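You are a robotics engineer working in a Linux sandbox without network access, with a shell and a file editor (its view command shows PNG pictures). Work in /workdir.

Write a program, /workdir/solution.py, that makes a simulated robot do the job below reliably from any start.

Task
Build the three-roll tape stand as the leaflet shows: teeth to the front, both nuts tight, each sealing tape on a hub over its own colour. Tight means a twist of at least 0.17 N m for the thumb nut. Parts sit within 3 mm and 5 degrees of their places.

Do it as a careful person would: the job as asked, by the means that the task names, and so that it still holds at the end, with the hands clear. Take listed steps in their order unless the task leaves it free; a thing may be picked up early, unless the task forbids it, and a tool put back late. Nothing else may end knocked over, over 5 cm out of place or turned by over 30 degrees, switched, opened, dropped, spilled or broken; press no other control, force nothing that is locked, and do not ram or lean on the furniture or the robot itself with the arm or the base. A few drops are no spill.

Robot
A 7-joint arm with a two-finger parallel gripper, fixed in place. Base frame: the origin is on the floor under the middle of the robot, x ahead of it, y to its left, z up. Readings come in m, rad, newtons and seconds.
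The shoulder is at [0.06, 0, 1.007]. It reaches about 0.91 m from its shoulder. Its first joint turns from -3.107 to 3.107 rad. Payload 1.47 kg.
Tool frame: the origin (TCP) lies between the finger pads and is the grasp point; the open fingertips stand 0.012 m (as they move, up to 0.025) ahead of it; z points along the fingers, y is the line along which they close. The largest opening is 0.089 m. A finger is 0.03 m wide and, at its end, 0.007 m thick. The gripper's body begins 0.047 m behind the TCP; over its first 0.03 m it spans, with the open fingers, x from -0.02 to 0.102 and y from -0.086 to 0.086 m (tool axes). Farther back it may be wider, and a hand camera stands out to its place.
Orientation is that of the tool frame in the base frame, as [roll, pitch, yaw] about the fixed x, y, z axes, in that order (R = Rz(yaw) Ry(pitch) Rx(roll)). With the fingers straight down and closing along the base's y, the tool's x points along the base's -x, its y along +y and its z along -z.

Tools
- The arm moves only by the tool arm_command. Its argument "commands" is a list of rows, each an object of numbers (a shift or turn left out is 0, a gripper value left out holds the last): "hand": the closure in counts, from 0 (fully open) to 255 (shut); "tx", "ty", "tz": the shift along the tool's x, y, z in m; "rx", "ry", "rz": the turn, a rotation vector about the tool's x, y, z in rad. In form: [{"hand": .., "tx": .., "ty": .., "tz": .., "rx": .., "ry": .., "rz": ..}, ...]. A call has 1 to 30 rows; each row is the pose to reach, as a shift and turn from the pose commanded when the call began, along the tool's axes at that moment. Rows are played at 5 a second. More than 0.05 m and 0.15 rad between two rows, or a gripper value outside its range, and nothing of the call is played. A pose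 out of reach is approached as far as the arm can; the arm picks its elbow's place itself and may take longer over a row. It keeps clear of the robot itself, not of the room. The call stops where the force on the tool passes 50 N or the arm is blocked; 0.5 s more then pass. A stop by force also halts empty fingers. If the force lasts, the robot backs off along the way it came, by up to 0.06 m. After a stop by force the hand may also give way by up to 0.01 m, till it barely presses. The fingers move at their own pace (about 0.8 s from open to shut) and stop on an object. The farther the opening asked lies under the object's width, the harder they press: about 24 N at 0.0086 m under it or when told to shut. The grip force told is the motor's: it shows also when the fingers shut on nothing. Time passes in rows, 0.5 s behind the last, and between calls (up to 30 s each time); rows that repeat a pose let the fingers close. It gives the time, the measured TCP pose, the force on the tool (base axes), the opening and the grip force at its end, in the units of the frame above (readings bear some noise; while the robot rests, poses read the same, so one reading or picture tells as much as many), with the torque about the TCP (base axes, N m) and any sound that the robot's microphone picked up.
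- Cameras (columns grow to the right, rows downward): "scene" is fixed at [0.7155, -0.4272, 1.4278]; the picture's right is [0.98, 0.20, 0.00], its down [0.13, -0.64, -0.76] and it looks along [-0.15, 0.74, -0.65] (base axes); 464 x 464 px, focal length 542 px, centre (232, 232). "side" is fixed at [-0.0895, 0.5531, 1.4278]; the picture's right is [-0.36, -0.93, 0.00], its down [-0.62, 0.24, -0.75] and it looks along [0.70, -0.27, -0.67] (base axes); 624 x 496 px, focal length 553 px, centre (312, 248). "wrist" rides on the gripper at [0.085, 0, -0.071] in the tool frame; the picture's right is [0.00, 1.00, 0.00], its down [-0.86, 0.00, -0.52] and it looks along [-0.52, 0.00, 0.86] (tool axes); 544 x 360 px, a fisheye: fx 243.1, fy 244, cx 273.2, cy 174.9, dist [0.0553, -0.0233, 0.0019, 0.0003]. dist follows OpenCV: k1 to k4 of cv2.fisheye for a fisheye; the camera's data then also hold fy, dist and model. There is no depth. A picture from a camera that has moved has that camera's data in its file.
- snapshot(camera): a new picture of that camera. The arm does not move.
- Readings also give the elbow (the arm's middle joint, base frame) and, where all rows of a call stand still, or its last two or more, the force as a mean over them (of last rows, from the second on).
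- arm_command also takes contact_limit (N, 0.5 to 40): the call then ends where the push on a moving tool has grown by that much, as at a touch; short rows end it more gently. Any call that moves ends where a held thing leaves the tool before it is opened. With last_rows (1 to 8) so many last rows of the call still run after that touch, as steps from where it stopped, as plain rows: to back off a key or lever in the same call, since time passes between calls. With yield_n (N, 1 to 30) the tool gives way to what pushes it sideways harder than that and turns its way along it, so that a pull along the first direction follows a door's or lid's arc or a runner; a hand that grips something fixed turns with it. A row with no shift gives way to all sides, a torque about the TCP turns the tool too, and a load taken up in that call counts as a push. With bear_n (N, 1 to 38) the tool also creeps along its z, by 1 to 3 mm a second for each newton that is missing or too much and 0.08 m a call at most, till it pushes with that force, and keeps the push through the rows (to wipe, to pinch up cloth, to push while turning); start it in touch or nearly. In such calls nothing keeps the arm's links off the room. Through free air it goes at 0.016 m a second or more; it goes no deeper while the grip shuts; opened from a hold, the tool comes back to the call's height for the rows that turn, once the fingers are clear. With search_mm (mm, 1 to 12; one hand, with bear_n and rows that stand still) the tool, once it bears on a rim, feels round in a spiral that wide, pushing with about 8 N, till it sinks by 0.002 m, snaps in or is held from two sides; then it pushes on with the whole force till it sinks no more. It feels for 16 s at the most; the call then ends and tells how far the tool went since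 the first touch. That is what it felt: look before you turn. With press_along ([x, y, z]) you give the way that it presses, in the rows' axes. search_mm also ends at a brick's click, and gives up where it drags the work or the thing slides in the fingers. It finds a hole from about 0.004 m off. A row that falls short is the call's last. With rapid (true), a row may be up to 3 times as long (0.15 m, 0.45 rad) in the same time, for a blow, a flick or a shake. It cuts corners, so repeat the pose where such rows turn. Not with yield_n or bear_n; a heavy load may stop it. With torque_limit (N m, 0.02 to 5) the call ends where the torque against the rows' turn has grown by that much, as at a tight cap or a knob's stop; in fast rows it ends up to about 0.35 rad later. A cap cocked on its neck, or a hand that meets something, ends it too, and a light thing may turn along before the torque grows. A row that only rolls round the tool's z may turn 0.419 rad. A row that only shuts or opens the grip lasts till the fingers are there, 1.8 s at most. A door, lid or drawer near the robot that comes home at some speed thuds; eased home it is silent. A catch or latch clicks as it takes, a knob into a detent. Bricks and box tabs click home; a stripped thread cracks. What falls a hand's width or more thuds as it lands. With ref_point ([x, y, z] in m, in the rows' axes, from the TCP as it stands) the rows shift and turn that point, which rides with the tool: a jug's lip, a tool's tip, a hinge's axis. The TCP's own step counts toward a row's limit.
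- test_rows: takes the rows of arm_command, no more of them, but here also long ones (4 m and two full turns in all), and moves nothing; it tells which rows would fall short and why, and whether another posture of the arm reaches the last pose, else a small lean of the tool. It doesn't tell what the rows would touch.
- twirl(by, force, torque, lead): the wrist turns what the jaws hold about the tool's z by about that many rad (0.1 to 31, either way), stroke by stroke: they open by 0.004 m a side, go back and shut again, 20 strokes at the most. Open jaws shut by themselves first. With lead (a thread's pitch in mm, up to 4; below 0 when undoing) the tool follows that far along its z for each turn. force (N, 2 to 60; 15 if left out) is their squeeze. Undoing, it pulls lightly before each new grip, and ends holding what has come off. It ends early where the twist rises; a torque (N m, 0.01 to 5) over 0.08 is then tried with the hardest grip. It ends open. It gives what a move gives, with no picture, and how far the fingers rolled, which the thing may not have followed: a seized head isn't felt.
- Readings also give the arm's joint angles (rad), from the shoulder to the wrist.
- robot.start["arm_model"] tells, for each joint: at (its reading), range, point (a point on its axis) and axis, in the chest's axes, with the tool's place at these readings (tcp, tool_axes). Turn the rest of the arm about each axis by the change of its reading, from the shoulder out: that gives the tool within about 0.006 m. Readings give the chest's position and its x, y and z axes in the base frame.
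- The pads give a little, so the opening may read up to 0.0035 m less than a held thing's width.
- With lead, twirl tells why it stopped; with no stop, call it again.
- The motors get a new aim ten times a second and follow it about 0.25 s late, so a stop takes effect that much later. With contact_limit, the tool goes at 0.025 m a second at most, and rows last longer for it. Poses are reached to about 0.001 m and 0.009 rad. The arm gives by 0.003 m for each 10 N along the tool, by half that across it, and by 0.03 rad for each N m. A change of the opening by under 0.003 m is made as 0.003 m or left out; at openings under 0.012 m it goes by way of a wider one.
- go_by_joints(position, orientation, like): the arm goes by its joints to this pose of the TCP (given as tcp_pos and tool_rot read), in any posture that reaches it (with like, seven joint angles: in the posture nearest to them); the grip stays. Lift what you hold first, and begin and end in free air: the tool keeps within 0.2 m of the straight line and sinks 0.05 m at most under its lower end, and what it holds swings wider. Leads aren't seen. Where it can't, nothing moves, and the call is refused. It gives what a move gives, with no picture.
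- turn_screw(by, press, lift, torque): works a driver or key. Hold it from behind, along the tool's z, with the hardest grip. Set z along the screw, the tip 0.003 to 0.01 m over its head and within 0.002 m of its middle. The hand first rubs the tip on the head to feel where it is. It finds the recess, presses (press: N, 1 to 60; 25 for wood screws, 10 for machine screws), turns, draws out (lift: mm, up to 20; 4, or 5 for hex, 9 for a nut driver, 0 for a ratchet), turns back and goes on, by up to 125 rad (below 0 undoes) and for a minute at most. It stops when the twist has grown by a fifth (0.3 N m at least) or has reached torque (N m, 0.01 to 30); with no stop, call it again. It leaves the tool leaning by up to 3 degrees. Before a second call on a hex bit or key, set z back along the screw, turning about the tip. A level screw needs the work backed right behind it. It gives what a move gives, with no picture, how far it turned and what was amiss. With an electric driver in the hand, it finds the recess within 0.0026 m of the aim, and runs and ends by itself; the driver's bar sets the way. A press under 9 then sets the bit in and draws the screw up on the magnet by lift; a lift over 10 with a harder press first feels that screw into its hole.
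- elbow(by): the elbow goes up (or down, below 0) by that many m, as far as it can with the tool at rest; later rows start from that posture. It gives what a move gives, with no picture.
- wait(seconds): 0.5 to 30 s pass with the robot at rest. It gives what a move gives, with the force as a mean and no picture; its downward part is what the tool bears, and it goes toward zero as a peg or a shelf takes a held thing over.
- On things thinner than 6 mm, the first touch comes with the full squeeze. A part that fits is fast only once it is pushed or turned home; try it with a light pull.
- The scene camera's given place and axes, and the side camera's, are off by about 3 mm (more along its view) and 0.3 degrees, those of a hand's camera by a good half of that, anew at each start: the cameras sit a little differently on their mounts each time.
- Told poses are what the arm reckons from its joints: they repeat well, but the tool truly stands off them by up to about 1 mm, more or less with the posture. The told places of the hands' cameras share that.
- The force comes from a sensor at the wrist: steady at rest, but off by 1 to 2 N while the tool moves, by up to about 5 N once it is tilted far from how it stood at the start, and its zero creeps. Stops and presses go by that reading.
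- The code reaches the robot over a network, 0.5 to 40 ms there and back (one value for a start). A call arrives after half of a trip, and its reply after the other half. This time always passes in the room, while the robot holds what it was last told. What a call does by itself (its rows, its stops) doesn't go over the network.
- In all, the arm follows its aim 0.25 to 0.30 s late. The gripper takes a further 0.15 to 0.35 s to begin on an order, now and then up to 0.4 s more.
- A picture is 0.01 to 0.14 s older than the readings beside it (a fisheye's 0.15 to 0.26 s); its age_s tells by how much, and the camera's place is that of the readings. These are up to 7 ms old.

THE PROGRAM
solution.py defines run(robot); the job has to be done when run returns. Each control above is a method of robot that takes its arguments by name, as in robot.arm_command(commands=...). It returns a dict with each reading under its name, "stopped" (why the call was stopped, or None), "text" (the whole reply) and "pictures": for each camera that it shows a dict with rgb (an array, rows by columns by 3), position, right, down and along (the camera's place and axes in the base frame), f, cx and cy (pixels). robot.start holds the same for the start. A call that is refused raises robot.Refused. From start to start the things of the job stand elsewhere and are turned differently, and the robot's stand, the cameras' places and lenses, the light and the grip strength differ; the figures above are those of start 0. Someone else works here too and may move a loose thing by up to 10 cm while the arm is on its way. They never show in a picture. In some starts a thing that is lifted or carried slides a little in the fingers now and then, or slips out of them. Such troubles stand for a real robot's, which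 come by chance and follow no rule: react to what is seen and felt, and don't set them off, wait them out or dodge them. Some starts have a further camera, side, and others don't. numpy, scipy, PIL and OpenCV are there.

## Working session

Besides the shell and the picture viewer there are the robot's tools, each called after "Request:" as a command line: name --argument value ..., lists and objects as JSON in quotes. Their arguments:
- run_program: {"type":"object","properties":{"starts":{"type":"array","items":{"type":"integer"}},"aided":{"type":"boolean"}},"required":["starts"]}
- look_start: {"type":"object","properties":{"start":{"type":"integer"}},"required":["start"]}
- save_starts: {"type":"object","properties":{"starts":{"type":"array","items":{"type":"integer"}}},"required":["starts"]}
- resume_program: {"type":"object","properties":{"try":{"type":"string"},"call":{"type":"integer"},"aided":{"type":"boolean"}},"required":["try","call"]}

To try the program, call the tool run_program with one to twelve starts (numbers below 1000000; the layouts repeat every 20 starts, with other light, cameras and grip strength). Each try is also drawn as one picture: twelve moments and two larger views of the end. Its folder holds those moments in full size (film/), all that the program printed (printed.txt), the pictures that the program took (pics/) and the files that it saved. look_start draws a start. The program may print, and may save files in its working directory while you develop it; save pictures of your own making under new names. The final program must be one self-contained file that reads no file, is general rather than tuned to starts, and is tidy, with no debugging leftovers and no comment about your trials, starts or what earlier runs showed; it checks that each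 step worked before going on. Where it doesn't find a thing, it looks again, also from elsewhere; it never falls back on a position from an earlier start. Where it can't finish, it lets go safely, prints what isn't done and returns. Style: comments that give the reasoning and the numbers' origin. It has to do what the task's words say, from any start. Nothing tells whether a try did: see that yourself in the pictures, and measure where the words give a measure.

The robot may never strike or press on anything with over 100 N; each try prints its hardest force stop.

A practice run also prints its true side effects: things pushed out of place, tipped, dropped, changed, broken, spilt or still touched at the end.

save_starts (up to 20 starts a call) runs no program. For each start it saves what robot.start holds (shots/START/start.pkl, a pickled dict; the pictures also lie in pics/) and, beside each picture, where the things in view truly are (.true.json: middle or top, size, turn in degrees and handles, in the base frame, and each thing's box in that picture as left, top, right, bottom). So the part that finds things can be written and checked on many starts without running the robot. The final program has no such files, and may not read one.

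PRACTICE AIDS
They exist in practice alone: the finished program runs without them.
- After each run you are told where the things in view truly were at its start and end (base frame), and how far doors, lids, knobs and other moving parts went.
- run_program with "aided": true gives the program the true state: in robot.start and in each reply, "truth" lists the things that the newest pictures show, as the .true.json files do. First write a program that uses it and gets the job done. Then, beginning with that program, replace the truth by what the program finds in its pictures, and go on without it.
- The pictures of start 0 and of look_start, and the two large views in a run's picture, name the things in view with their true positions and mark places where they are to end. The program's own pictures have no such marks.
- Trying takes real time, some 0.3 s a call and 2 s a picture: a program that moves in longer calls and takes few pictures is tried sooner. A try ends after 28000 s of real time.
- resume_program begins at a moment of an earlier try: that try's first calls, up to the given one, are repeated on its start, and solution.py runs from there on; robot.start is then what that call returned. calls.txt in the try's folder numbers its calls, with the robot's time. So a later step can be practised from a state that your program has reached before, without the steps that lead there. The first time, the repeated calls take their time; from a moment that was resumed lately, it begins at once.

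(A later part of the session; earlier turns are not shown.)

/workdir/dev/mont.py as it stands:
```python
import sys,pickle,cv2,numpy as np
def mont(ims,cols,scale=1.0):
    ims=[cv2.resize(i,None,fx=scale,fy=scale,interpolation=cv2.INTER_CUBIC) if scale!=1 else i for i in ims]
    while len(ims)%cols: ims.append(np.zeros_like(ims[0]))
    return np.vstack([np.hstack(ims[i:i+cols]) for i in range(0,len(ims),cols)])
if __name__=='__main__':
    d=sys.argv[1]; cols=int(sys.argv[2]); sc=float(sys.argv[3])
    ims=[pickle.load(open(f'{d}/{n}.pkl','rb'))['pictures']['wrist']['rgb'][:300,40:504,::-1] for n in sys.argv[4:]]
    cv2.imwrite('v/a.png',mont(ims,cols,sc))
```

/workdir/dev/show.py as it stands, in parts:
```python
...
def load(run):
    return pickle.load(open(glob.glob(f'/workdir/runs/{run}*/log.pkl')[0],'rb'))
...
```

```bash
cd /workdir && cat src/g_job.py
```

```text
# ---------------------------------------------------------------- picking and placing

class Handler(Bench):
    def __init__(self, robot):
        super().__init__(robot)
        self.handling = handlings()
        self.grasp = None
        self.dice = np.random.default_rng(0)

    def room(self, tool, grasp, part):
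        """How many mm the hand keeps from the desk and from all parts but this one."""
        hand = hand_shape(grasp.width, grasp.opening)
        room = hand.span(tool)[0] - self.desk
        for shape, pose in self.others(part):
            if room > 0:
                room = min(room, separation(hand, tool, shape, pose))
        return room

    def easiest(self, part, poses, grasp, bound, fall=0):
        """Of the part's poses, the one where the grasp leaves the hand most room and the arm most ease."""
        ranked = []
        for pose in poses:
            tool = pose @ grasp.pose
            if tool[2, 2] < -np.cos(68 * DEG) and abs(tool[2, 1]) < 0.72:
                room = self.room(shift(z=fall) @ tool, grasp, part)
                if room > 0:
                    cost = max(10 - room, 0) / 20 + max(2 - room, 0) / 2 + 3 * abs(tool[2, 1])
                    ranked.append((cost + part.failures * self.dice.random(), pose))  # not the same mistake again
        best, least = None, bound
        for cost, pose in sorted(ranked, key=lambda entry: entry[0]):
            if cost < least:
                tool = pose @ grasp.pose
                cost += self.arm.posture(self.aloft(tool, part.shape.span(pose)[0]), [tool], bound=least - cost)[1]
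            if cost < least:
                best, least = pose, cost
        return best, least

    def choose(self, part, grasps, ends, fall=0):
        """The best way to take the part where it lies and put it at one of the ends, or None."""
        starts = [part.pose @ alike for alike in part.shape.symmetries]
        best, least = None, 30.0
        for grasp in sorted(grasps, key=lambda grasp: grasp.cost):
            start, taking = self.easiest(part, starts, grasp, least - grasp.cost)
            if start is not None:
                end, putting = self.easiest(part, ends, grasp, least - grasp.cost - taking, fall)
                if end is not None:
                    best, least = Way(grasp, start, end), grasp.cost + taking + putting
        return best

    def places(self, part):
        """Lists of free poses to lay the part down in, the most useful attitude first."""
        if part.shape in (TAPE, ROLL):
            free = [self.holder.pose @ pose for pose in RAIL_PLACES]
            return [[pose @ yaw for pose in free if self.fits_in(part, shift(z=12) @ pose, 3) for yaw in yaws(20)]]
        # What lies between the things that stand on the desk is desk too.
        corners = np.vstack([place(pose, shape.corners)[:, :2] for shape, pose in self.others(part, self.leaflet)])
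        rim = ConvexHull(corners).equations
        spots = []
        for x, y in itertools.product(*map(np.arange, corners.min(0), corners.max(0), (20, 20))):
            reach = self.arm.reach(shift(x, y))
            if (rim @ (x, y, 1)).max() < -30 and 300 < reach < 640:
                room = min(shape.clearance(place(inv(pose), [(x, y, self.desk + 3)]))
                           for shape, pose in self.others(part))
                spots.append((min(room, 80) - abs(reach - 450) / 10, shift(x, y, self.desk)))
        chosen = []
        for _, pose in sorted(spots, key=lambda entry: -entry[0]):
            if len(chosen) < 3 and all(apart(pose, other) > 50 for other in chosen):
                chosen.append(pose)
        lists = [[at @ shift(z=-part.shape.span(rest)[0]) @ yaw @ rest for at in chosen for yaw in yaws(30)]
                 for rest in self.handling[part.shape].rests]
        return [[pose for pose in poses if self.fits_in(part, pose, 8)] for poses in lists]

    def tool_for(self, pose):
        return pose @ inv(self.grip)

    def holds(self):
        """Whether the part is still between the fingers; if not, it counts as lost."""
        self.arm.rest()
        if self.held and self.arm.width < 0.35 * self.grasp.width:
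            self.held.pose = self.arm.pose @ self.grip
            self.held.lost, self.held = True, None
        return self.held is not None

    def regrip(self, view):
        """Refits the held part, which may have slid down between the pads and turned a little."""
        if not self.holds():
            raise Trouble("a part slipped out of the fingers")
        part, held = self.held, view.tool @ self.grip
        axes = view.tool @ turn(Y, np.arctan2(-view.tool[2, 0], -view.tool[2, 2]))  # z is the way down
        fits = []
        for slid in (0, 3, 6, 9, 12, 15):
            spread = (1, 1, 2, 0.005, 0.04, 0.01) if slid else (0.5, 1, 0.5, 0.005, 0.01, 0.01)
            pose, support = refine([view], part.shape, shift(*slid * axes[:3, 2]) @ held, spread,
                                   reaches=(4, 4, 2.5, 1.5, 1.5), axes=axes)
            fits.append((support - (0.05 + 0.003 * slid if slid else 0), pose))
        merit, pose = max(fits, key=lambda fit: fit[0])
        part.pose = pose if merit > 0.2 else held
        self.grip = inv(view.tool) @ part.pose

    def pick(self, part, way):
        arm, grasp = self.arm, way.grasp
        part.pose = way.start
        part.failures += 1
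        self.go(shift(z=65) @ part.pose @ grasp.pose, [part.pose @ grasp.pose], grasp.opening)
        first = self.look()
        self.track(part, [first], 5)
        arm.move(shift(z=28) @ part.pose @ grasp.pose)
        second = self.look()
        self.track(part, [second], 3)
        self.track(part, [first, second])
        part.lost = True  # until the fingers have it
        if arm.feel(part.pose @ grasp.pose, 6) > 4:
            raise Trouble(f"the fingers met something at the {part.shape.name}")
        arm.jaws(0)
        if not -5 < arm.width - grasp.width < 3:  # the pads give by up to 3.5 mm
            if arm.width < 2 and part.failures > 1:
                part.decoys.append(part.pose)
            arm.jaws(grasp.opening)
            raise Trouble(f"the fingers missed the {part.shape.name}")
        self.held, self.grasp, self.grip = part, grasp, inv(arm.pose) @ part.pose
        part.lost, part.failures, part.decoys = False, 0, []
        arm.move(shift(z=15) @ arm.aim, 5)
        self.rise()
        self.regrip(self.look())

    def carry(self, end, above):
        """Brings the held part over its end pose."""
        last, goal = self.tool_for(end), self.tool_for(shift(z=above) @ end)
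        if self.held.shape is ROLL and self.grip[2, 2] < -0.3:
            # The hub is loose in the roll, but with upright fingers its flange stays on top however the wrist spins.
            upright = spot(goal) @ turn(Z, heading(goal)) @ DOWN
            if self.arm.posture(self.aloft(upright), [goal, last])[1] < 30:
                self.rise()
                self.arm.travel(self.aloft(upright), [goal, last])
                return self.arm.move(goal)
        self.go(goal, [last])

    def let_go(self):
        part, arm = self.held, self.arm
        part.pose, part.lost = arm.pose @ self.grip, True  # until it has been seen at rest
        arm.jaws(self.grasp.width + self.handling[part.shape].release)
        self.held = None
        arm.move(shift(z=20) @ arm.aim, 10)
        arm.move(shift(z=30) @ arm.aim)

    def lay(self, end):
        self.carry(end, 25)
        self.regrip(self.look())
        self.arm.move(self.tool_for(shift(z=10) @ end), 10)
        self.arm.feel(self.tool_for(shift(z=-2) @ end), 3)
        self.let_go()

    def shunt(self, part):
        """Lays the part down in the open, in an attitude from which it can be fitted or turned further."""
        for ends in self.places(part):
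            way = self.choose(part, self.handling[part.shape].turning, ends)
            if way:
                self.pick(part, way)
                return self.lay(way.end)
        raise Trouble(f"the {part.shape.name} can't be taken where it lies")

    def set_aside(self):
        """Lays down what the fingers hold, as it is held."""
        part = self.held
        grasp = self.grasp._replace(pose=inv(self.grip))
        for ends in self.places(part):
            end, _ = self.easiest(part, ends, grasp, 30.0, fall=4)
            if end is not None:
                return self.lay(end)
        self.arm.feel(shift(z=self.desk - part.shape.span(self.arm.pose @ self.grip)[0]) @ self.arm.pose)
        self.let_go()

    def offer(self, target, seat):
        """Lines the held part up over its seat by what the camera sees and lowers it. Tells if it got there."""
        arm, handling = self.arm, self.handling[self.held.shape]
        self.carry(target.pose @ seat, handling.looks[0])
        for height in handling.looks[1:]:
            view = self.look()
            self.regrip(view)
            self.track(target, [view], 2 if target is self.base else 4)
            arm.move(self.tool_for(shift(z=height) @ target.pose @ seat), 15)
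        goal = self.tool_for(target.pose @ seat)
        arm.feel(shift(z=-1.5) @ goal)
        if not handling.fall and arm.pose[2, 3] - goal[2, 3] > 2 and self.holds():
            arm.play([arm.aim] * 3, bear_n=6, search_mm=3, press_along=(-arm.pose[2, :3]).tolist())
        return arm.pose[2, 3] - goal[2, 3] < max(handling.fall, 2.5)

    def transfer(self, part, target, seats):
        """Takes the part to one of the seats on the target or, if no grasp serves for that, a step nearer."""
        handling = self.handling[part.shape]
        way = self.choose(part, handling.fitting, [target.pose @ seat for seat in seats], handling.fall or 2)
        if not way:
            return self.shunt(part)
        seat = inv(target.pose) @ way.end
        self.pick(part, way)
        for _ in range(4):
            try:
                if self.offer(target, seat):
                    break
            except Trouble:
                if not (target.lost and self.holds()):
                    raise
                self.find(target)
        else:
            for twin in self.of(part.shape):  # one of them may be in the seat already
                twin.lost = twin is not part and twin not in self.riders(self.base)
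            raise Trouble(f"the {part.shape.name} doesn't go in")
        self.let_go()
        self.confirm(part, target, seat)

    def confirm(self, part, target, seat):
        """Looks whether the part sits; unless it clearly does, it stays lost, to be looked at from all round."""
        view = self.look()
        part.pose = target.pose @ seat
        self.track(target, [view])
        part.pose = target.pose @ seat
        self.stays(part, [view])


# ---------------------------------------------------------------- the job

NUT_SEATS = [shift(x, STUD_Y, POST_TOP + 15) for x in (-STUD_X, STUD_X)]  # on the 8 mm bar
THREAD = 5.3  # a nut slips down its stud till this far over its seat; the pitch is 0.8 mm


class Job(Handler):
    def __init__(self, robot):
        super().__init__(robot)
        self.tapes = []      # from the left bay to the right
        self.spare = {}      # for each roll, the hub that is in it
        self.inspected = False

    def match_colours(self, patches, views):
        """Pairs tapes and patches so that their hues agree best."""
        face = 22 * Shape.spokes(Z, 24) + 12 * Z
        tapes = self.of(TAPE)
        tints = {tape: unit(sum(view.tint(place(tape.pose, face)) for view in views)) for tape in tapes}
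        self.tapes = max(itertools.permutations(tapes),
                         key=lambda order: sum(tints[tape] @ unit(patch) for tape, patch in zip(order, patches)))

    def draw_base(self):
        """Draws the base nearer if the wrist would have to go beyond 690 mm; it reaches 724."""
        arm, base = self.arm, self.base
        # The wrist is over the studs, and 135 mm to the right of a roll, for which the hand leans.
        spots = [(x, STUD_Y, 0) for x in (-STUD_X, STUD_X)] + [(SLOTS[0], 0, 0), (BAYS[2] + 135, AXLE_Y, 0)]

        def farthest(pose):
            return np.linalg.norm((place(pose, spots) - arm.shoulder)[:, :2], axis=1).max()

        if farthest(base.pose) < 690 or self.riders(base):
            return False
        points = np.vstack([place(pose, shape.points) for shape, pose in self.others(base)])
        points[:, 2] = self.desk + 10

        def cost(step):
            pose = base.pose @ nudge(step)
            return (np.hypot(*step[:2]) + 100 * abs(step[5])
                    + 5 * max(35 - BASE.clearance(place(inv(pose), points)), 0))

        ticks = range(-120, 121, 15)
        steps = [(x, y, 0, 0, 0, yaw * DEG) for x in ticks for y in ticks for yaw in range(-45, 46, 15)]
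        goal = base.pose @ nudge(min((step for step in steps if farthest(base.pose @ nudge(step)) < 680), key=cost))
        # The fingers go into the two middle slots and take the 29 mm between them.
        grasps = [pinch(lean / 20, shift(z=BASE_TOP) @ turn(Z, yaw * DEG), lean, 29, (15, 6 - lean / 4), 6)
                  for yaw in (90, -90) for lean in (0, 10)]
        way = self.choose(base, grasps, [goal])
        if not way:
            raise Trouble("the base is out of reach")
        grasp = way.grasp.pose
        self.go(shift(z=70) @ base.pose @ grasp, [base.pose @ grasp, goal @ grasp], 35)
        self.track(base, [self.look()], 5)
        arm.move(shift(z=15) @ base.pose @ grasp)
        base.lost = True
        if arm.feel(base.pose @ grasp) > 3:
            raise Trouble("the fingers missed the base's slots")
        arm.jaws(0)
        try:
            # At 18 N the base is over the payload, so it slides on the desk; the arm lags under the drag.
            arm.move(goal @ grasp, 6, within=25)
        finally:
            arm.jaws(35)
            base.pose = arm.pose @ inv(grasp)
        arm.move(shift(z=70) @ arm.aim)
        self.track(base, [self.look()], 5)
        return True

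    def tighten(self, nut, seat):
        """Runs the nut down its thread, then turns on in steps till the wrist reads a clear excess of twist."""
        arm, base = self.arm, self.base

        def tool(yaw):
            # The fingertips stay just over the bar's blade, where they cover 5.5 mm of the seated nut.
            return spot(base.pose @ seat) @ turn(Z, yaw) @ pinch(0, shift(z=7), 0, 24, (15, 5.5)).pose

        outward = arm.azimuth(nut.pose)
        yaw = outward + min(np.arange(-180, 180, 30) * DEG,
                            key=lambda angle: arm.posture(tool(outward + angle))[1] + abs(angle) / 3)
        self.go(shift(z=35) @ tool(yaw), [tool(yaw)], 36)
        view = self.look()
        self.track(base, [view])
        self.track(nut, [view])
        nut.lost = True
        if arm.feel(tool(yaw)) > 3:
            raise Trouble("the fingers met something at the thumb nut")
        for part in self.of(PLATE) + self.of(BAR):
            part.fast = True
        # Six turns seat the nut. The hand creeps up by as much as 1 mm a stroke, so it is set anew after each turn.
        for _ in range(12):
            arm.read(arm.robot.twirl(by=6.3, torque=0.2, lead=0.8))
            seated = "twist" in (arm.stopped or "")
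            if arm.width < 30:
                arm.jaws(36)
            arm.move(tool(heading(arm.pose)), 3)
            if seated:
                break
        twists = [0.0]
        if seated:
            zero = arm.torque[2]
            arm.jaws(0)
            # The twist grows by about 0.03 N m a step and reads to 0.02; the fingers slip near 0.35.
            while len(twists) < 9 and min(twists[-2:]) < 0.24:
                arm.play([arm.aim @ turn(Z, 0.025 * k) for k in (1, 2, 3)])
                twists.append(arm.torque[2] - zero)
        arm.jaws(34)
        arm.move(shift(z=45) @ arm.aim)
        nut.tight = max(twists) > 0.21
        self.confirm(nut, base, seat)

    def fit_roll(self, tape, x):
        """One move toward the tape's seat: onto the rails, then a hub into it, then both into the stand."""
        if tape.shape is ROLL:
            # The flange goes to the right, with the tape and flange together centred in the bay.
            return self.transfer(tape, self.base, [shift(x - 0.75, AXLE_Y, AXLE_Z) @ TIPPED])
        if abs(tape.pose[2, 2]) < 0.995 or abs(tape.pose[2, 3] - self.desk - 37) > 3:
            return self.shunt(tape)
        tape.pose = spot(tape.pose)
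        hub = min(self.of(HUB), key=lambda hub: apart(hub.pose, tape.pose) + 1000 * hub.lost)
        if hub.lost:
            self.find(hub)
        if not sits(HUB, hub.pose, tape.pose):
            self.transfer(hub, tape, yaws(20))
        if not hub.lost and sits(HUB, hub.pose, tape.pose):
            self.parts.remove(hub)
            tape.shape = ROLL

    def find_roll(self, tape):
        """Finds a tape that was on its hub, and sees whether it still is."""
        tape.shape = TAPE
        if not any(hub.lost for hub in self.of(HUB)):
            self.parts.append(Part(HUB, tape.pose, lost=True))
        hub = next(hub for hub in self.of(HUB) if hub.lost)
        views = self.find(tape)
        poses = [tape.pose @ flip @ shift(z=out) for flip in TAPE.flips for out in (0, 4, 8, 14)]
        pose, support = best_of(views, HUB, poses, (1, 1, 2, 0.01, 0.01, 0.01), self.others(hub))
        hub.pose = tape.pose
        if support > 0.5 and pose[2, 2] > -0.2:
            self.parts.remove(hub)
            tape.shape = ROLL
            tape.pose = settled(ROLL, tape.pose @ (SAME if pose[:3, 2] @ tape.pose[:3, 2] > 0 else DOWN))

    def inspect(self):
        """Looks the stand over from all round; what doesn't show where it should counts as lost."""
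        views = self.circle(self.base.pose, 140)
        self.track(self.base, views)
        for part in self.riders(self.base):
            self.stays(part, views)
        self.inspected = True

    def sitting(self, shape, seat):
        return next((part for part in self.of(shape)
                     if not part.lost and sits(shape, part.pose, self.base.pose @ seat)), None)

    def on_stud(self, seat):
        """The nut on this seat's stud and its height over the seat. It may be on the thread, so it is never pulled."""
        for nut in self.of(NUT):
            x, y, height = place(inv(self.base.pose @ seat), nut.pose[:3, 3])
            if not nut.lost and np.hypot(x, y) < 6 and -5 < height < THREAD + 4:
                return nut, height
        return None, 0

    def missing(self):
        """The leaflet's steps that aren't done, in order, each with the action that furthers it."""
        steps, taken = [], []

        def fit(shape, seats):
            free = [part for part in self.of(shape) if part not in taken]
            self.transfer(free[0], self.base, seats)

        rod_seats = [shift(0, ROD_Y, ROD_Z) @ yaw @ TIPPED for yaw in yaws(180)]
        for shape, seats in [*((PLATE, [shift(x, 0, SLOT_FLOOR)]) for x in SLOTS),
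                             (ROD, rod_seats), (BAR, [shift(0, STUD_Y, POST_TOP)])]:
            taken.append(self.sitting(shape, seats[0]))
            if not taken[-1]:
                steps.append((f"fitting a {shape.name}", functools.partial(fit, shape, seats)))
        for seat in NUT_SEATS:
            nut, height = self.on_stud(seat)
            taken.append(nut)
            if not nut:
                seats = [shift(z=THREAD) @ seat @ yaw for yaw in yaws(30)]
                steps.append(("fitting a thumb nut", functools.partial(fit, NUT, seats)))
            elif not nut.tight or height > 2.5:
                steps.append(("tightening a thumb nut", functools.partial(self.tighten, nut, seat)))
        for tape, x in zip(self.tapes, BAYS):
            if tape is not self.sitting(ROLL, shift(x - 0.75, AXLE_Y, AXLE_Z) @ TIPPED):
                steps.append(("fitting a roll of tape", functools.partial(self.fit_roll, tape, x)))
        return steps

    def advance(self):
        """Makes one move toward the finished stand. Returns False once there is none left."""
        if self.holds():
            self.set_aside()
        for part in list(self.parts):
            if part.lost and part.shape is ROLL:
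                self.find_roll(part)
            elif part.lost and part.shape is not HUB:  # a hub may be hidden under its tape for now
                self.find(part)
        if self.draw_base():
            return True
        steps = self.missing()
        if steps:
            self.inspected = False
            steps[0][1]()
        elif self.inspected:
            return False
        else:
            self.inspect()
        return True

    def build(self):
        self.match_colours(*self.survey())
        troubles = 0
        for _ in range(80):  # 18 moves if all goes well
            try:
                if not self.advance():
                    return
            except (Trouble, self.arm.robot.Refused) as trouble:
                print(f"Trying again: {trouble}")
                troubles += 1
                if troubles > 25:
                    break


def run(robot):
    job = Job(robot)
    try:
        job.build()
    except (Trouble, robot.Refused) as trouble:
        print(f"Giving up: {trouble}")
    try:
        if job.holds():
            job.set_aside()
        job.rise()
    except (Trouble, robot.Refused) as trouble:
        print(f"The hand could not be cleared: {trouble}")
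    left = [name for name, _ in job.missing()] if job.tapes else ["everything"]
    print("Not done: " + ", ".join(left) if left else "The tape stand is built.")
```

```bash
cd /workdir && cat dev/rec.py dev/wrap.py dev/sim.py dev/ed.py dev/lg.sh dev/build.sh dev/t9.py; ls runs | tail -20
```

```text
"""Development recorder: keeps every view, fit and call of a run, and logs the job's decisions."""
import sys,pickle,json,time,contextlib,traceback
import numpy as np
LOG={'views':[],'fits':[],'calls':[],'spies':[],'states':[]}
NAMES={'base':'tape stand base','tape on its hub':'sealing tape'}
def truth_near(M,part,pose=None):
    c=part.shape.corners;c=M.place(part.pose if pose is None else pose,(c.min(0)+c.max(0))/2)
    L=[t for d in [k[2] for k in LOG['calls'] if k[0]=='snapshot'][-1:] for t in d.get('truth',[]) if t['name']==NAMES.get(part.shape.name,part.shape.name)]
    if not L: return ''
    t=min(L,key=lambda t:np.linalg.norm(np.array(t['centre'])*1000-c))
    return f"err {(c-np.array(t['centre'])*1000).round(0)} tilt {t['tilt']}"
def g6(M,a,b): return (M.gap(a,b)*[1,1,1,1e3,1e3,1e3]).round(1)
def install(M,robot):
    np.set_printoptions(precision=1,suppress=True,linewidth=200)
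    t0=time.time()
    def say(*a): print(f"[{len(LOG['calls'])} v{len(LOG['views'])-1} {time.time()-t0:.0f}s]",*a)
    init=M.View.__init__
    def vinit(s,picture,tool,width,mount):
        init(s,picture,tool,width,mount); s.n=len(LOG['views'])
        LOG['views'].append(dict(picture=picture,tool=tool.copy(),width=width,mount=mount.copy()))
    M.View.__init__=vinit
    ref=M.refine;last=[0]
    def refine(views,shape,pose,*a,**k):
        p,q=ref(views,shape,pose,*a,**k);last[0]=q
        return p,q
    M.refine=refine
    def keep(views,part,pose,q): LOG['fits'].append(dict(views=[v.n for v in views],shape=part.shape.name,after=pose.copy(),support=q,mount=views[0].mount.copy()))
    def state(s): return dict(parts=[(p.shape.name,p.pose.copy(),p.lost) for p in s.parts],desk=s.desk,mount=s.arm.mount.copy(),call=len(LOG['calls']))
    def wrap(cls,name):
        f=getattr(cls,name)
        def deco(g): setattr(cls,name,lambda s,*a,**k:g(f,s,*a,**k))
        return deco
    @wrap(M.Bench,'refit')
    def _(f,s,part,views,*a):
        b=part.pose;r=f(s,part,views,*a);keep(views,part,part.pose,last[0])
        say('  refit',part.shape.name,g6(M,b,part.pose),'%.2f'%last[0],'' if r else 'WEAK '+truth_near(M,part));return r
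    bo=M.best_of
    def best_of(views,shape,poses,*a):
        p,q=bo(views,shape,poses,*a);part=M.Part(shape,poses[0]);keep(views,part,p,q)
        say('  best',shape.name,p[:3,3].round(0),'up',p[2,:3].round(2).tolist(),'%.2f'%q,truth_near(M,part,p));return p,q
    M.best_of=best_of
    for nm in ('spy','spy_standing'):
      @wrap(M.Bench,nm)
      def _(f,s,part,views,centre,radius,**k):
        LOG['spies'].append(dict(state(s),shape=part.shape.name,pose=part.pose.copy(),views=[v.n for v in views],centre=centre.copy(),radius=radius,k=k,index=s.parts.index(part) if part in s.parts else None));n=len(LOG['spies'])-1
        p,q=f(s,part,views,centre,radius,**k);LOG['spies'][n]['found']=(p,q);say('spy',n,'r',radius,part.shape.name,p[:3,3].round(0),'up',p[2,:3].round(2).tolist(),'%.2f'%q,truth_near(M,part,p));return p,q
    @wrap(M.Bench,'stays')
    def _(f,s,part,views):
        if part.fast: return f(s,part,views)
        Q=[];M.refine=lambda *a,**k:(Q.append(ref(*a,**k)),Q[-1])[1]
        try: r=f(s,part,views)
        finally: M.refine=refine
        p,q=max(Q[1:],key=lambda t:t[1]);keep(views,part,part.pose,Q[0][1])
        say('  stays' if r else '  GONE',part.shape.name,len(views),'%.2f/%.2f'%(Q[0][1],q),g6(M,part.pose,p).round().astype(int),truth_near(M,part));return r
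    @wrap(M.Handler,'regrip')
    def _(f,s,view):
        b=s.grip;f(s,view);p=s.held;q=ref([view],p.shape,p.pose,(.1,.1,.1,0,0,0),reaches=(1.5,))[1];keep([view],p,p.pose,q)
        d=(M.gap(np.eye(4),s.grip@M.inv(b))*[1,1,1,1e3,1e3,1e3]).round(1)
        say('  held',p.shape.name,d,'%.2f'%q,'w%.1f'%s.arm.width,truth_near(M,p),'SLID' if np.linalg.norm(d[:3])>2.5 else '')
    @wrap(M.Handler,'choose')
    def _(f,s,part,*a):
        w=f(s,part,*a)
        say('choose',part.shape.name,w and ('cost %.1f w%d lean %.0f/%.0f room %.1f'%(w.grasp.cost,w.grasp.width,*[np.degrees(np.arcsin((p@w.grasp.pose)[2,0])) for p in (w.start,w.end)],s.room(w.start@w.grasp.pose,w.grasp,part)),w.end[:3,3].round().tolist(),w.end[2,:3].round(1).tolist()));return w
    @wrap(M.Arm,'feel')
    def _(f,s,*a):
        n=len(LOG['calls']);r=f(s,*a);say('  feel left %.1f'%r,'calls',len(LOG['calls'])-n,s.force);return r
    @wrap(M.Handler,'offer')
    def _(f,s,target,seat):
        r=f(s,target,seat);say('  offer',r,s.held and g6(M,target.pose@seat,s.arm.pose@s.grip));return r
    @wrap(M.Job,'advance')
    def _(f,s):
        LOG['states'].append(state(s));say('ADVANCE',[n for n,_ in s.missing()][:1],[p.shape.name for p in s.parts if p.lost]);return f(s)
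    @wrap(M.Job,'tighten')
    def _(f,s,nut,seat):
        n=len(LOG['calls']);f(s,nut,seat)
        say('  tight',nut.tight,[(round(c[2]['fingers rolled'],1),(c[2]['stopped'] or '')[4:9]) for c in LOG['calls'][n:] if c[0]=='twirl'],[c[2]['wrist_torque'][2] for c in LOG['calls'][n:] if c[0]=='arm_command' and c[1]['commands'][-1]['rz']==.075])
    return say
class Spy:
    def __init__(s,r): s.r=r; s.start=r.start; s.Refused=r.Refused
    def __getattr__(s,n):
        def f(**k):
            try: d=getattr(s.r,n)(**k)
            except s.r.Refused as e:
                LOG['calls'].append((n,k,{'refused':str(e)},len(LOG['views'])));print('REFUSED',n,e,k if n!='arm_command' else '');raise
            LOG['calls'].append((n,k,{a:b for a,b in d.items() if a not in('pictures','text')},len(LOG['views'])))
            for a in set(d)-KNOWN:
                if not a.startswith(('stopped in','stops so')): print('NEWKEY',len(LOG['calls']),n,a,d[a])
            if d.get('stopped') and 'contact_limit' not in k and n!='twirl': print('   STOP',len(LOG['calls']),n,d['stopped'][:90])
            return d
        return f
KNOWN={'taken','stopped','text','t','tcp_pos','tool_rot','ft_force','wrist_torque','width','grasp_force','joint angles','elbow','chest position','chest axes','pictures','truth','mean force','fingers rolled','strokes',"joints allow a turn about the tool's z of",'the tool went since the first touch'}
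def main(M,robot,hook=None):
    out=open('log.txt','w',buffering=1)
    try:
        with contextlib.redirect_stdout(out):
            say=install(M,robot)
            if hook: hook(M,say)
            M.run(Spy(robot))
    except Exception as e:
        traceback.print_exc(file=out);print('FAILED',repr(e))
    finally:
        pickle.dump(LOG,open('log.pkl','wb'));out.close()
        print(open('log.txt').read().splitlines()[-1][:200])
import sys
sys.path.insert(0,'/workdir/dev')
import rec,main
def run(robot): rec.main(main,robot)
"""Rebuilds a Job from a logged state, without a robot."""
from show import *
import main as M
class Fake:
    class Refused(Exception): pass
    def __init__(s,start): s.start=start
def job_from(L,state,start=0,call=None):
    st=pickle.load(open(f'/workdir/shots/{start%20}/start.pkl','rb'))
    j=Job(Fake(st))
    j.parts=[Part(SH[n] if n in SH else getattr(M,'LEAFLET'),p.copy(),l) for n,p,l in state['parts']]
    j.base=j.of(BASE)[0];j.leaflet=(j.of(LEAFLET)+[None])[0];j.holder=(j.of(HOLDER)+[None])[0];j.desk=state['desk'];j.arm.mount[:]=state['mount']
    c=[c for c in L['calls'][:call or state['call']] if 'tcp_pos' in c[2]][-1]
    j.arm.read(c[2])
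    return j
def spy_case(L,k,start=0):
    c=L['spies'][k];j=job_from(L,c,start);part=j.parts[c['index']] if c['index'] is not None else Part(SH[c['shape']],c['pose'])
    part.pose=c['pose'];V=[getview(L,i,j.arm.mount) for i in c['views']]
    return j,part,V,c
def sub(f,a,b):
    f='/workdir/src/'+f;s=open(f).read();assert s.count(a)==1,(f,a,s.count(a));open(f,'w').write(s.replace(a,b))
def between(f,a,z,b):
    """replace from the start of a up to (not including) z"""
    f='/workdir/src/'+f;s=open(f).read();assert s.count(a)==1,(f,a,s.count(a));i=s.index(a);j=s.index(z,i+len(a)) if z else len(s);open(f,'w').write(s[:i]+b+s[j:])
#!/bin/sh
# lg.sh RUN [from] [n]: the events of a run
grep -vE "refit.*[0-9] $|  best |  stays |  feel left [0-3]\.|  offer True|  held .*[0-9] $" /workdir/runs/$1*/log.txt | cut -c1-${4:-150} | tail -n +${2:-1} | head -n ${3:-40}
#!/bin/bash
cd /workdir; cat src/[a-z]_*.py > dev/main.py
from sim import *
import time
def terr(L,c,part,pose):
    T=[t for k in [k for k in L['calls'] if k[0]=='snapshot'][c['views'][0]:c['views'][-1]+1] for t in k[2]['truth'] if t['name']==part.shape.name]
    cc=part.shape.corners;cc=place(pose,(cc.min(0)+cc.max(0))/2)
    if not T: return ''
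    t=min(T,key=lambda t:np.linalg.norm(np.array(t['centre'])*1000-cc));return (cc-np.array(t['centre'])*1000).round(),t['tilt']
print([(s.name,len(leans(s))) for s in (PLATE,ROD,BAR,NUT,HUB,TAPE)])
for run,k in (('020_start33',8),('020_start24',6),('020_start28',7),('020_start28',12),('020_start28',15)):
    L=load(run);j,part,V,c=spy_case(L,k);t=time.time()
    j.review(V,c['centre']);print(run,k,'lost',[p.shape.name for p in j.parts if p.lost],'%.0fs'%(time.time()-t))
    for p in [part]+[p for p in j.parts if p.lost and p is not part]:
        t=time.time();st=j.stays(p,V);pose,q=j.spy(p,V,c['centre'],100,True);print('  ',p.shape.name,st,pose[:3,3].round(),pose[2,:3],'%.2f'%q,terr(L,c,p,pose),'%.0fs'%(time.time()-t))
        j.update(p,pose)
018_start23
019_start23
020_start23
020_start24
020_start28
020_start33
021_start21
021_start22
021_start24
021_start25
021_start28
021_start33
022_start22
022_start26
022_start27
022_start28
022_start29
022_start30
022_start32
022_start34
```

```bash
cd /workdir/dev && cat show.py crop.py; sh lg.sh 022_start29 1 400 | grep -n "tape" | head -40
```

```text
from main import *
import pickle,sys,glob,os
from mont import mont
np.set_printoptions(precision=2,suppress=True,linewidth=200)
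SH={s.name:s for s in (BASE,PLATE,ROD,BAR,NUT,HUB,TAPE,RACK,ROLL,CRADLE,HOLDER,LEAFLET)}
def load(run):
    return pickle.load(open(glob.glob(f'/workdir/runs/{run}*/log.pkl')[0],'rb'))
def getview(L,i,mount=None):
    d=L['views'][i];return View(d['picture'],d['tool'],d['width'],d['mount'].copy() if mount is None else mount)
def draw(v,items,sc=2,box=(40,0,504,312),gain=1.0):
    im=cv2.resize((v.rgb[:,:,::-1]*gain).clip(0,255).astype(np.uint8),None,fx=sc,fy=sc,interpolation=cv2.INTER_CUBIC)
    for sh,p,col in items:
        P,_=sh.outline(place(inv(p),v.camera[:3,3]));P=place(p,P)
        if sh.name!='pads':P=P[v.sees(P)]
        for u in v.project(P): cv2.circle(im,tuple((((u+.5)*sc-.5)*8).astype(int).tolist()),8 if sc>2 else 6,col,-1,cv2.LINE_AA,3)
    x0,y0,x1,y1=[int(b*sc) for b in box];return im[y0:y1,x0:x1]
def byview(L,i,sc=2,box=(40,0,504,312),gain=1.3,only_last=True):
    F=[f for f in L['fits'] if i in f['views']]
    v=getview(L,i,F[-1]['mount'] if F else None)
    if only_last:
        G=[]
        for f in F: G=[g for g in G if g['shape']!=f['shape'] or apart(g['after'],f['after'])>10]+[f]
        F=G
    im=np.ascontiguousarray(draw(v,[(SH[f['shape']],f['after'],(0,255,255) if f['shape']=='base' else (0,255,0)) for f in F if f['shape'] in SH],sc,box,gain))
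    cv2.putText(im,f"{i} "+' '.join('%.2f'%f['support'] for f in F)[:60],(5,18),0,.55,(255,255,255),2);return im
if __name__=='__main__':
    L=load(sys.argv[1]);cols=int(sys.argv[2]);sc=float(sys.argv[3])
    cv2.imwrite('/workdir/v/a.png',mont([byview(L,int(i),sc) for i in sys.argv[4:]],cols))
"""crop.py RUN cols px  view:x,y,z:halfmm ... : crops round a point with the fits of that view"""
from show import *
L=load(sys.argv[1]);ims=[];px=int(sys.argv[3])
for a in sys.argv[4:]:
    vs,p,h=a.split(':');p=np.array(eval(p),float)
    for i in eval(f'[{vs}]'):
        F=[f for f in L['fits'] if i in f['views'] and f['shape']!='base'];v=getview(L,i,L['views'][-1]['mount'])
        F=[f for f in F if np.linalg.norm(f['after'][:3,3]-p)<float(h)*1.5][-1:]
        u=v.project(p[None])[0];r=float(h)*v.focal[0]/np.linalg.norm(p-v.camera[:3,3]);sc=px/2/r
        im=draw(v,[(SH[f['shape']],f['after'],(0,255,0)) for f in F],sc,(0,0,544,360),1.0)
        im=cv2.getRectSubPix(im,(px,px),tuple(u*sc));cv2.putText(im,f"{i} "+''.join('%.2f'%f['support'] for f in F),(4,16),0,.55,(0,255,255),2);ims.append(im)
cv2.imwrite(f'/workdir/v/{os.environ.get("O","a")}.png',mont(ims,int(sys.argv[2])))
37:[435 v72 517s] ADVANCE ['fitting a roll of tape'] []
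40:[468 v78 533s] ADVANCE ['fitting a roll of tape'] []
41:[469 v78 533s] choose tape on its hub ('cost 0.6 w58 lean 60/-30 room 3.9', [581.0, 423.0, 789.0], [-1.0, 0.0, 0.0])
43:[504 v84 554s]   GONE tape on its hub 1 0.44/0.54 [  1   0  -2 -17 -30   0] err [-0. -1.  1.] tilt 90
44:[504 v84 554s] ADVANCE ['fitting a roll of tape'] ['tape on its hub']
45:[521 v87 562s] choose sealing tape None
46:Trying again: the sealing tape can't be taken where it lies
47:[521 v87 562s] ADVANCE ['fitting a roll of tape'] ['roll hub']
48:[522 v87 566s] choose sealing tape None
49:Trying again: the sealing tape can't be taken where it lies
50:[522 v87 566s] ADVANCE ['fitting a roll of tape'] ['roll hub']
51:[523 v87 568s] choose sealing tape None
52:Trying again: the sealing tape can't be taken where it lies
53:[523 v87 568s] ADVANCE ['fitting a roll of tape'] ['roll hub']
54:[524 v87 571s] choose sealing tape None
55:Trying again: the sealing tape can't be taken where it lies
56:[524 v87 571s] ADVANCE ['fitting a roll of tape'] ['roll hub']
57:[525 v87 573s] choose sealing tape None
58:Trying again: the sealing tape can't be taken where it lies
59:[525 v87 573s] ADVANCE ['fitting a roll of tape'] ['roll hub']
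60:[526 v87 576s] choose sealing tape None
61:Trying again: the sealing tape can't be taken where it lies
62:[526 v87 576s] ADVANCE ['fitting a roll of tape'] ['roll hub']
63:[527 v87 578s] choose sealing tape None
64:Trying again: the sealing tape can't be taken where it lies
65:[527 v87 578s] ADVANCE ['fitting a roll of tape'] ['roll hub']
66:[528 v87 580s] choose sealing tape None
67:Trying again: the sealing tape can't be taken where it lies
68:[528 v87 580s] ADVANCE ['fitting a roll of tape'] ['roll hub']
69:[529 v87 582s] choose sealing tape None
70:Trying again: the sealing tape can't be taken where it lies
71:[529 v87 582s] ADVANCE ['fitting a roll of tape'] ['roll hub']
72:[530 v87 585s] choose sealing tape None
73:Trying again: the sealing tape can't be taken where it lies
74:[530 v87 585s] ADVANCE ['fitting a roll of tape'] ['roll hub']
75:[531 v87 587s] choose sealing tape None
76:Trying again: the sealing tape can't be taken where it lies
77:[531 v87 587s] ADVANCE ['fitting a roll of tape'] ['roll hub']
78:[532 v87 590s] choose sealing tape None
79:Trying again: the sealing tape can't be taken where it lies
```

```bash
cd /workdir/dev && python - <<'E'
from show import *
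L=load('022_start29')
st=L['states'][-1]
for n,p,l in st['parts']:
    if 'tape' in n or 'hub' in n: print(n,p[:3,3].round(),l)
s0=[s for s in L['states'] if s['call']==468][0]
for n,p,l in s0['parts']:
    if 'tape' in n or 'hub' in n: print(n,p[:3,3].round(),l)
print([ (k,c['views']) for k,c in enumerate(L['spies'])])
E
```

```text
sealing tape [663. 143. 767.] False
sealing tape [581. 422. 790.] False
sealing tape [790. 270. 767.] False
roll hub [611. 195. 757.] False
roll hub [738. 322. 757.] False
roll hub [581. 422. 790.] True
sealing tape [663. 143. 767.] False
tape on its hub [727. 205. 766.] False
sealing tape [790. 270. 767.] False
roll hub [611. 195. 757.] False
roll hub [738. 322. 757.] False
[(0, [0, 1, 2]), (1, [0, 1, 2, 3, 4, 5]), (2, [0, 1, 2, 3, 4, 5, 6, 7, 8]), (3, [0, 1, 2, 3, 4, 5, 6, 7, 8, 9, 10, 11]), (4, [0, 1, 2, 3, 4, 5, 6, 7, 8, 9, 10, 11, 12, 13, 14]), (5, [0, 1, 2, 3, 4, 5, 6, 7, 8, 9, 10, 11, 12, 13, 14]), (6, [62, 63, 64])]
```

```bash
cd /workdir/dev && python crop.py 022_start29 6 230 85,86,87:581,422,790:45 12,13,14:663,143,775:45 76,77,78:727,205,775:45 79,80,81:727,205,775:45
```

```text
(no output)
```

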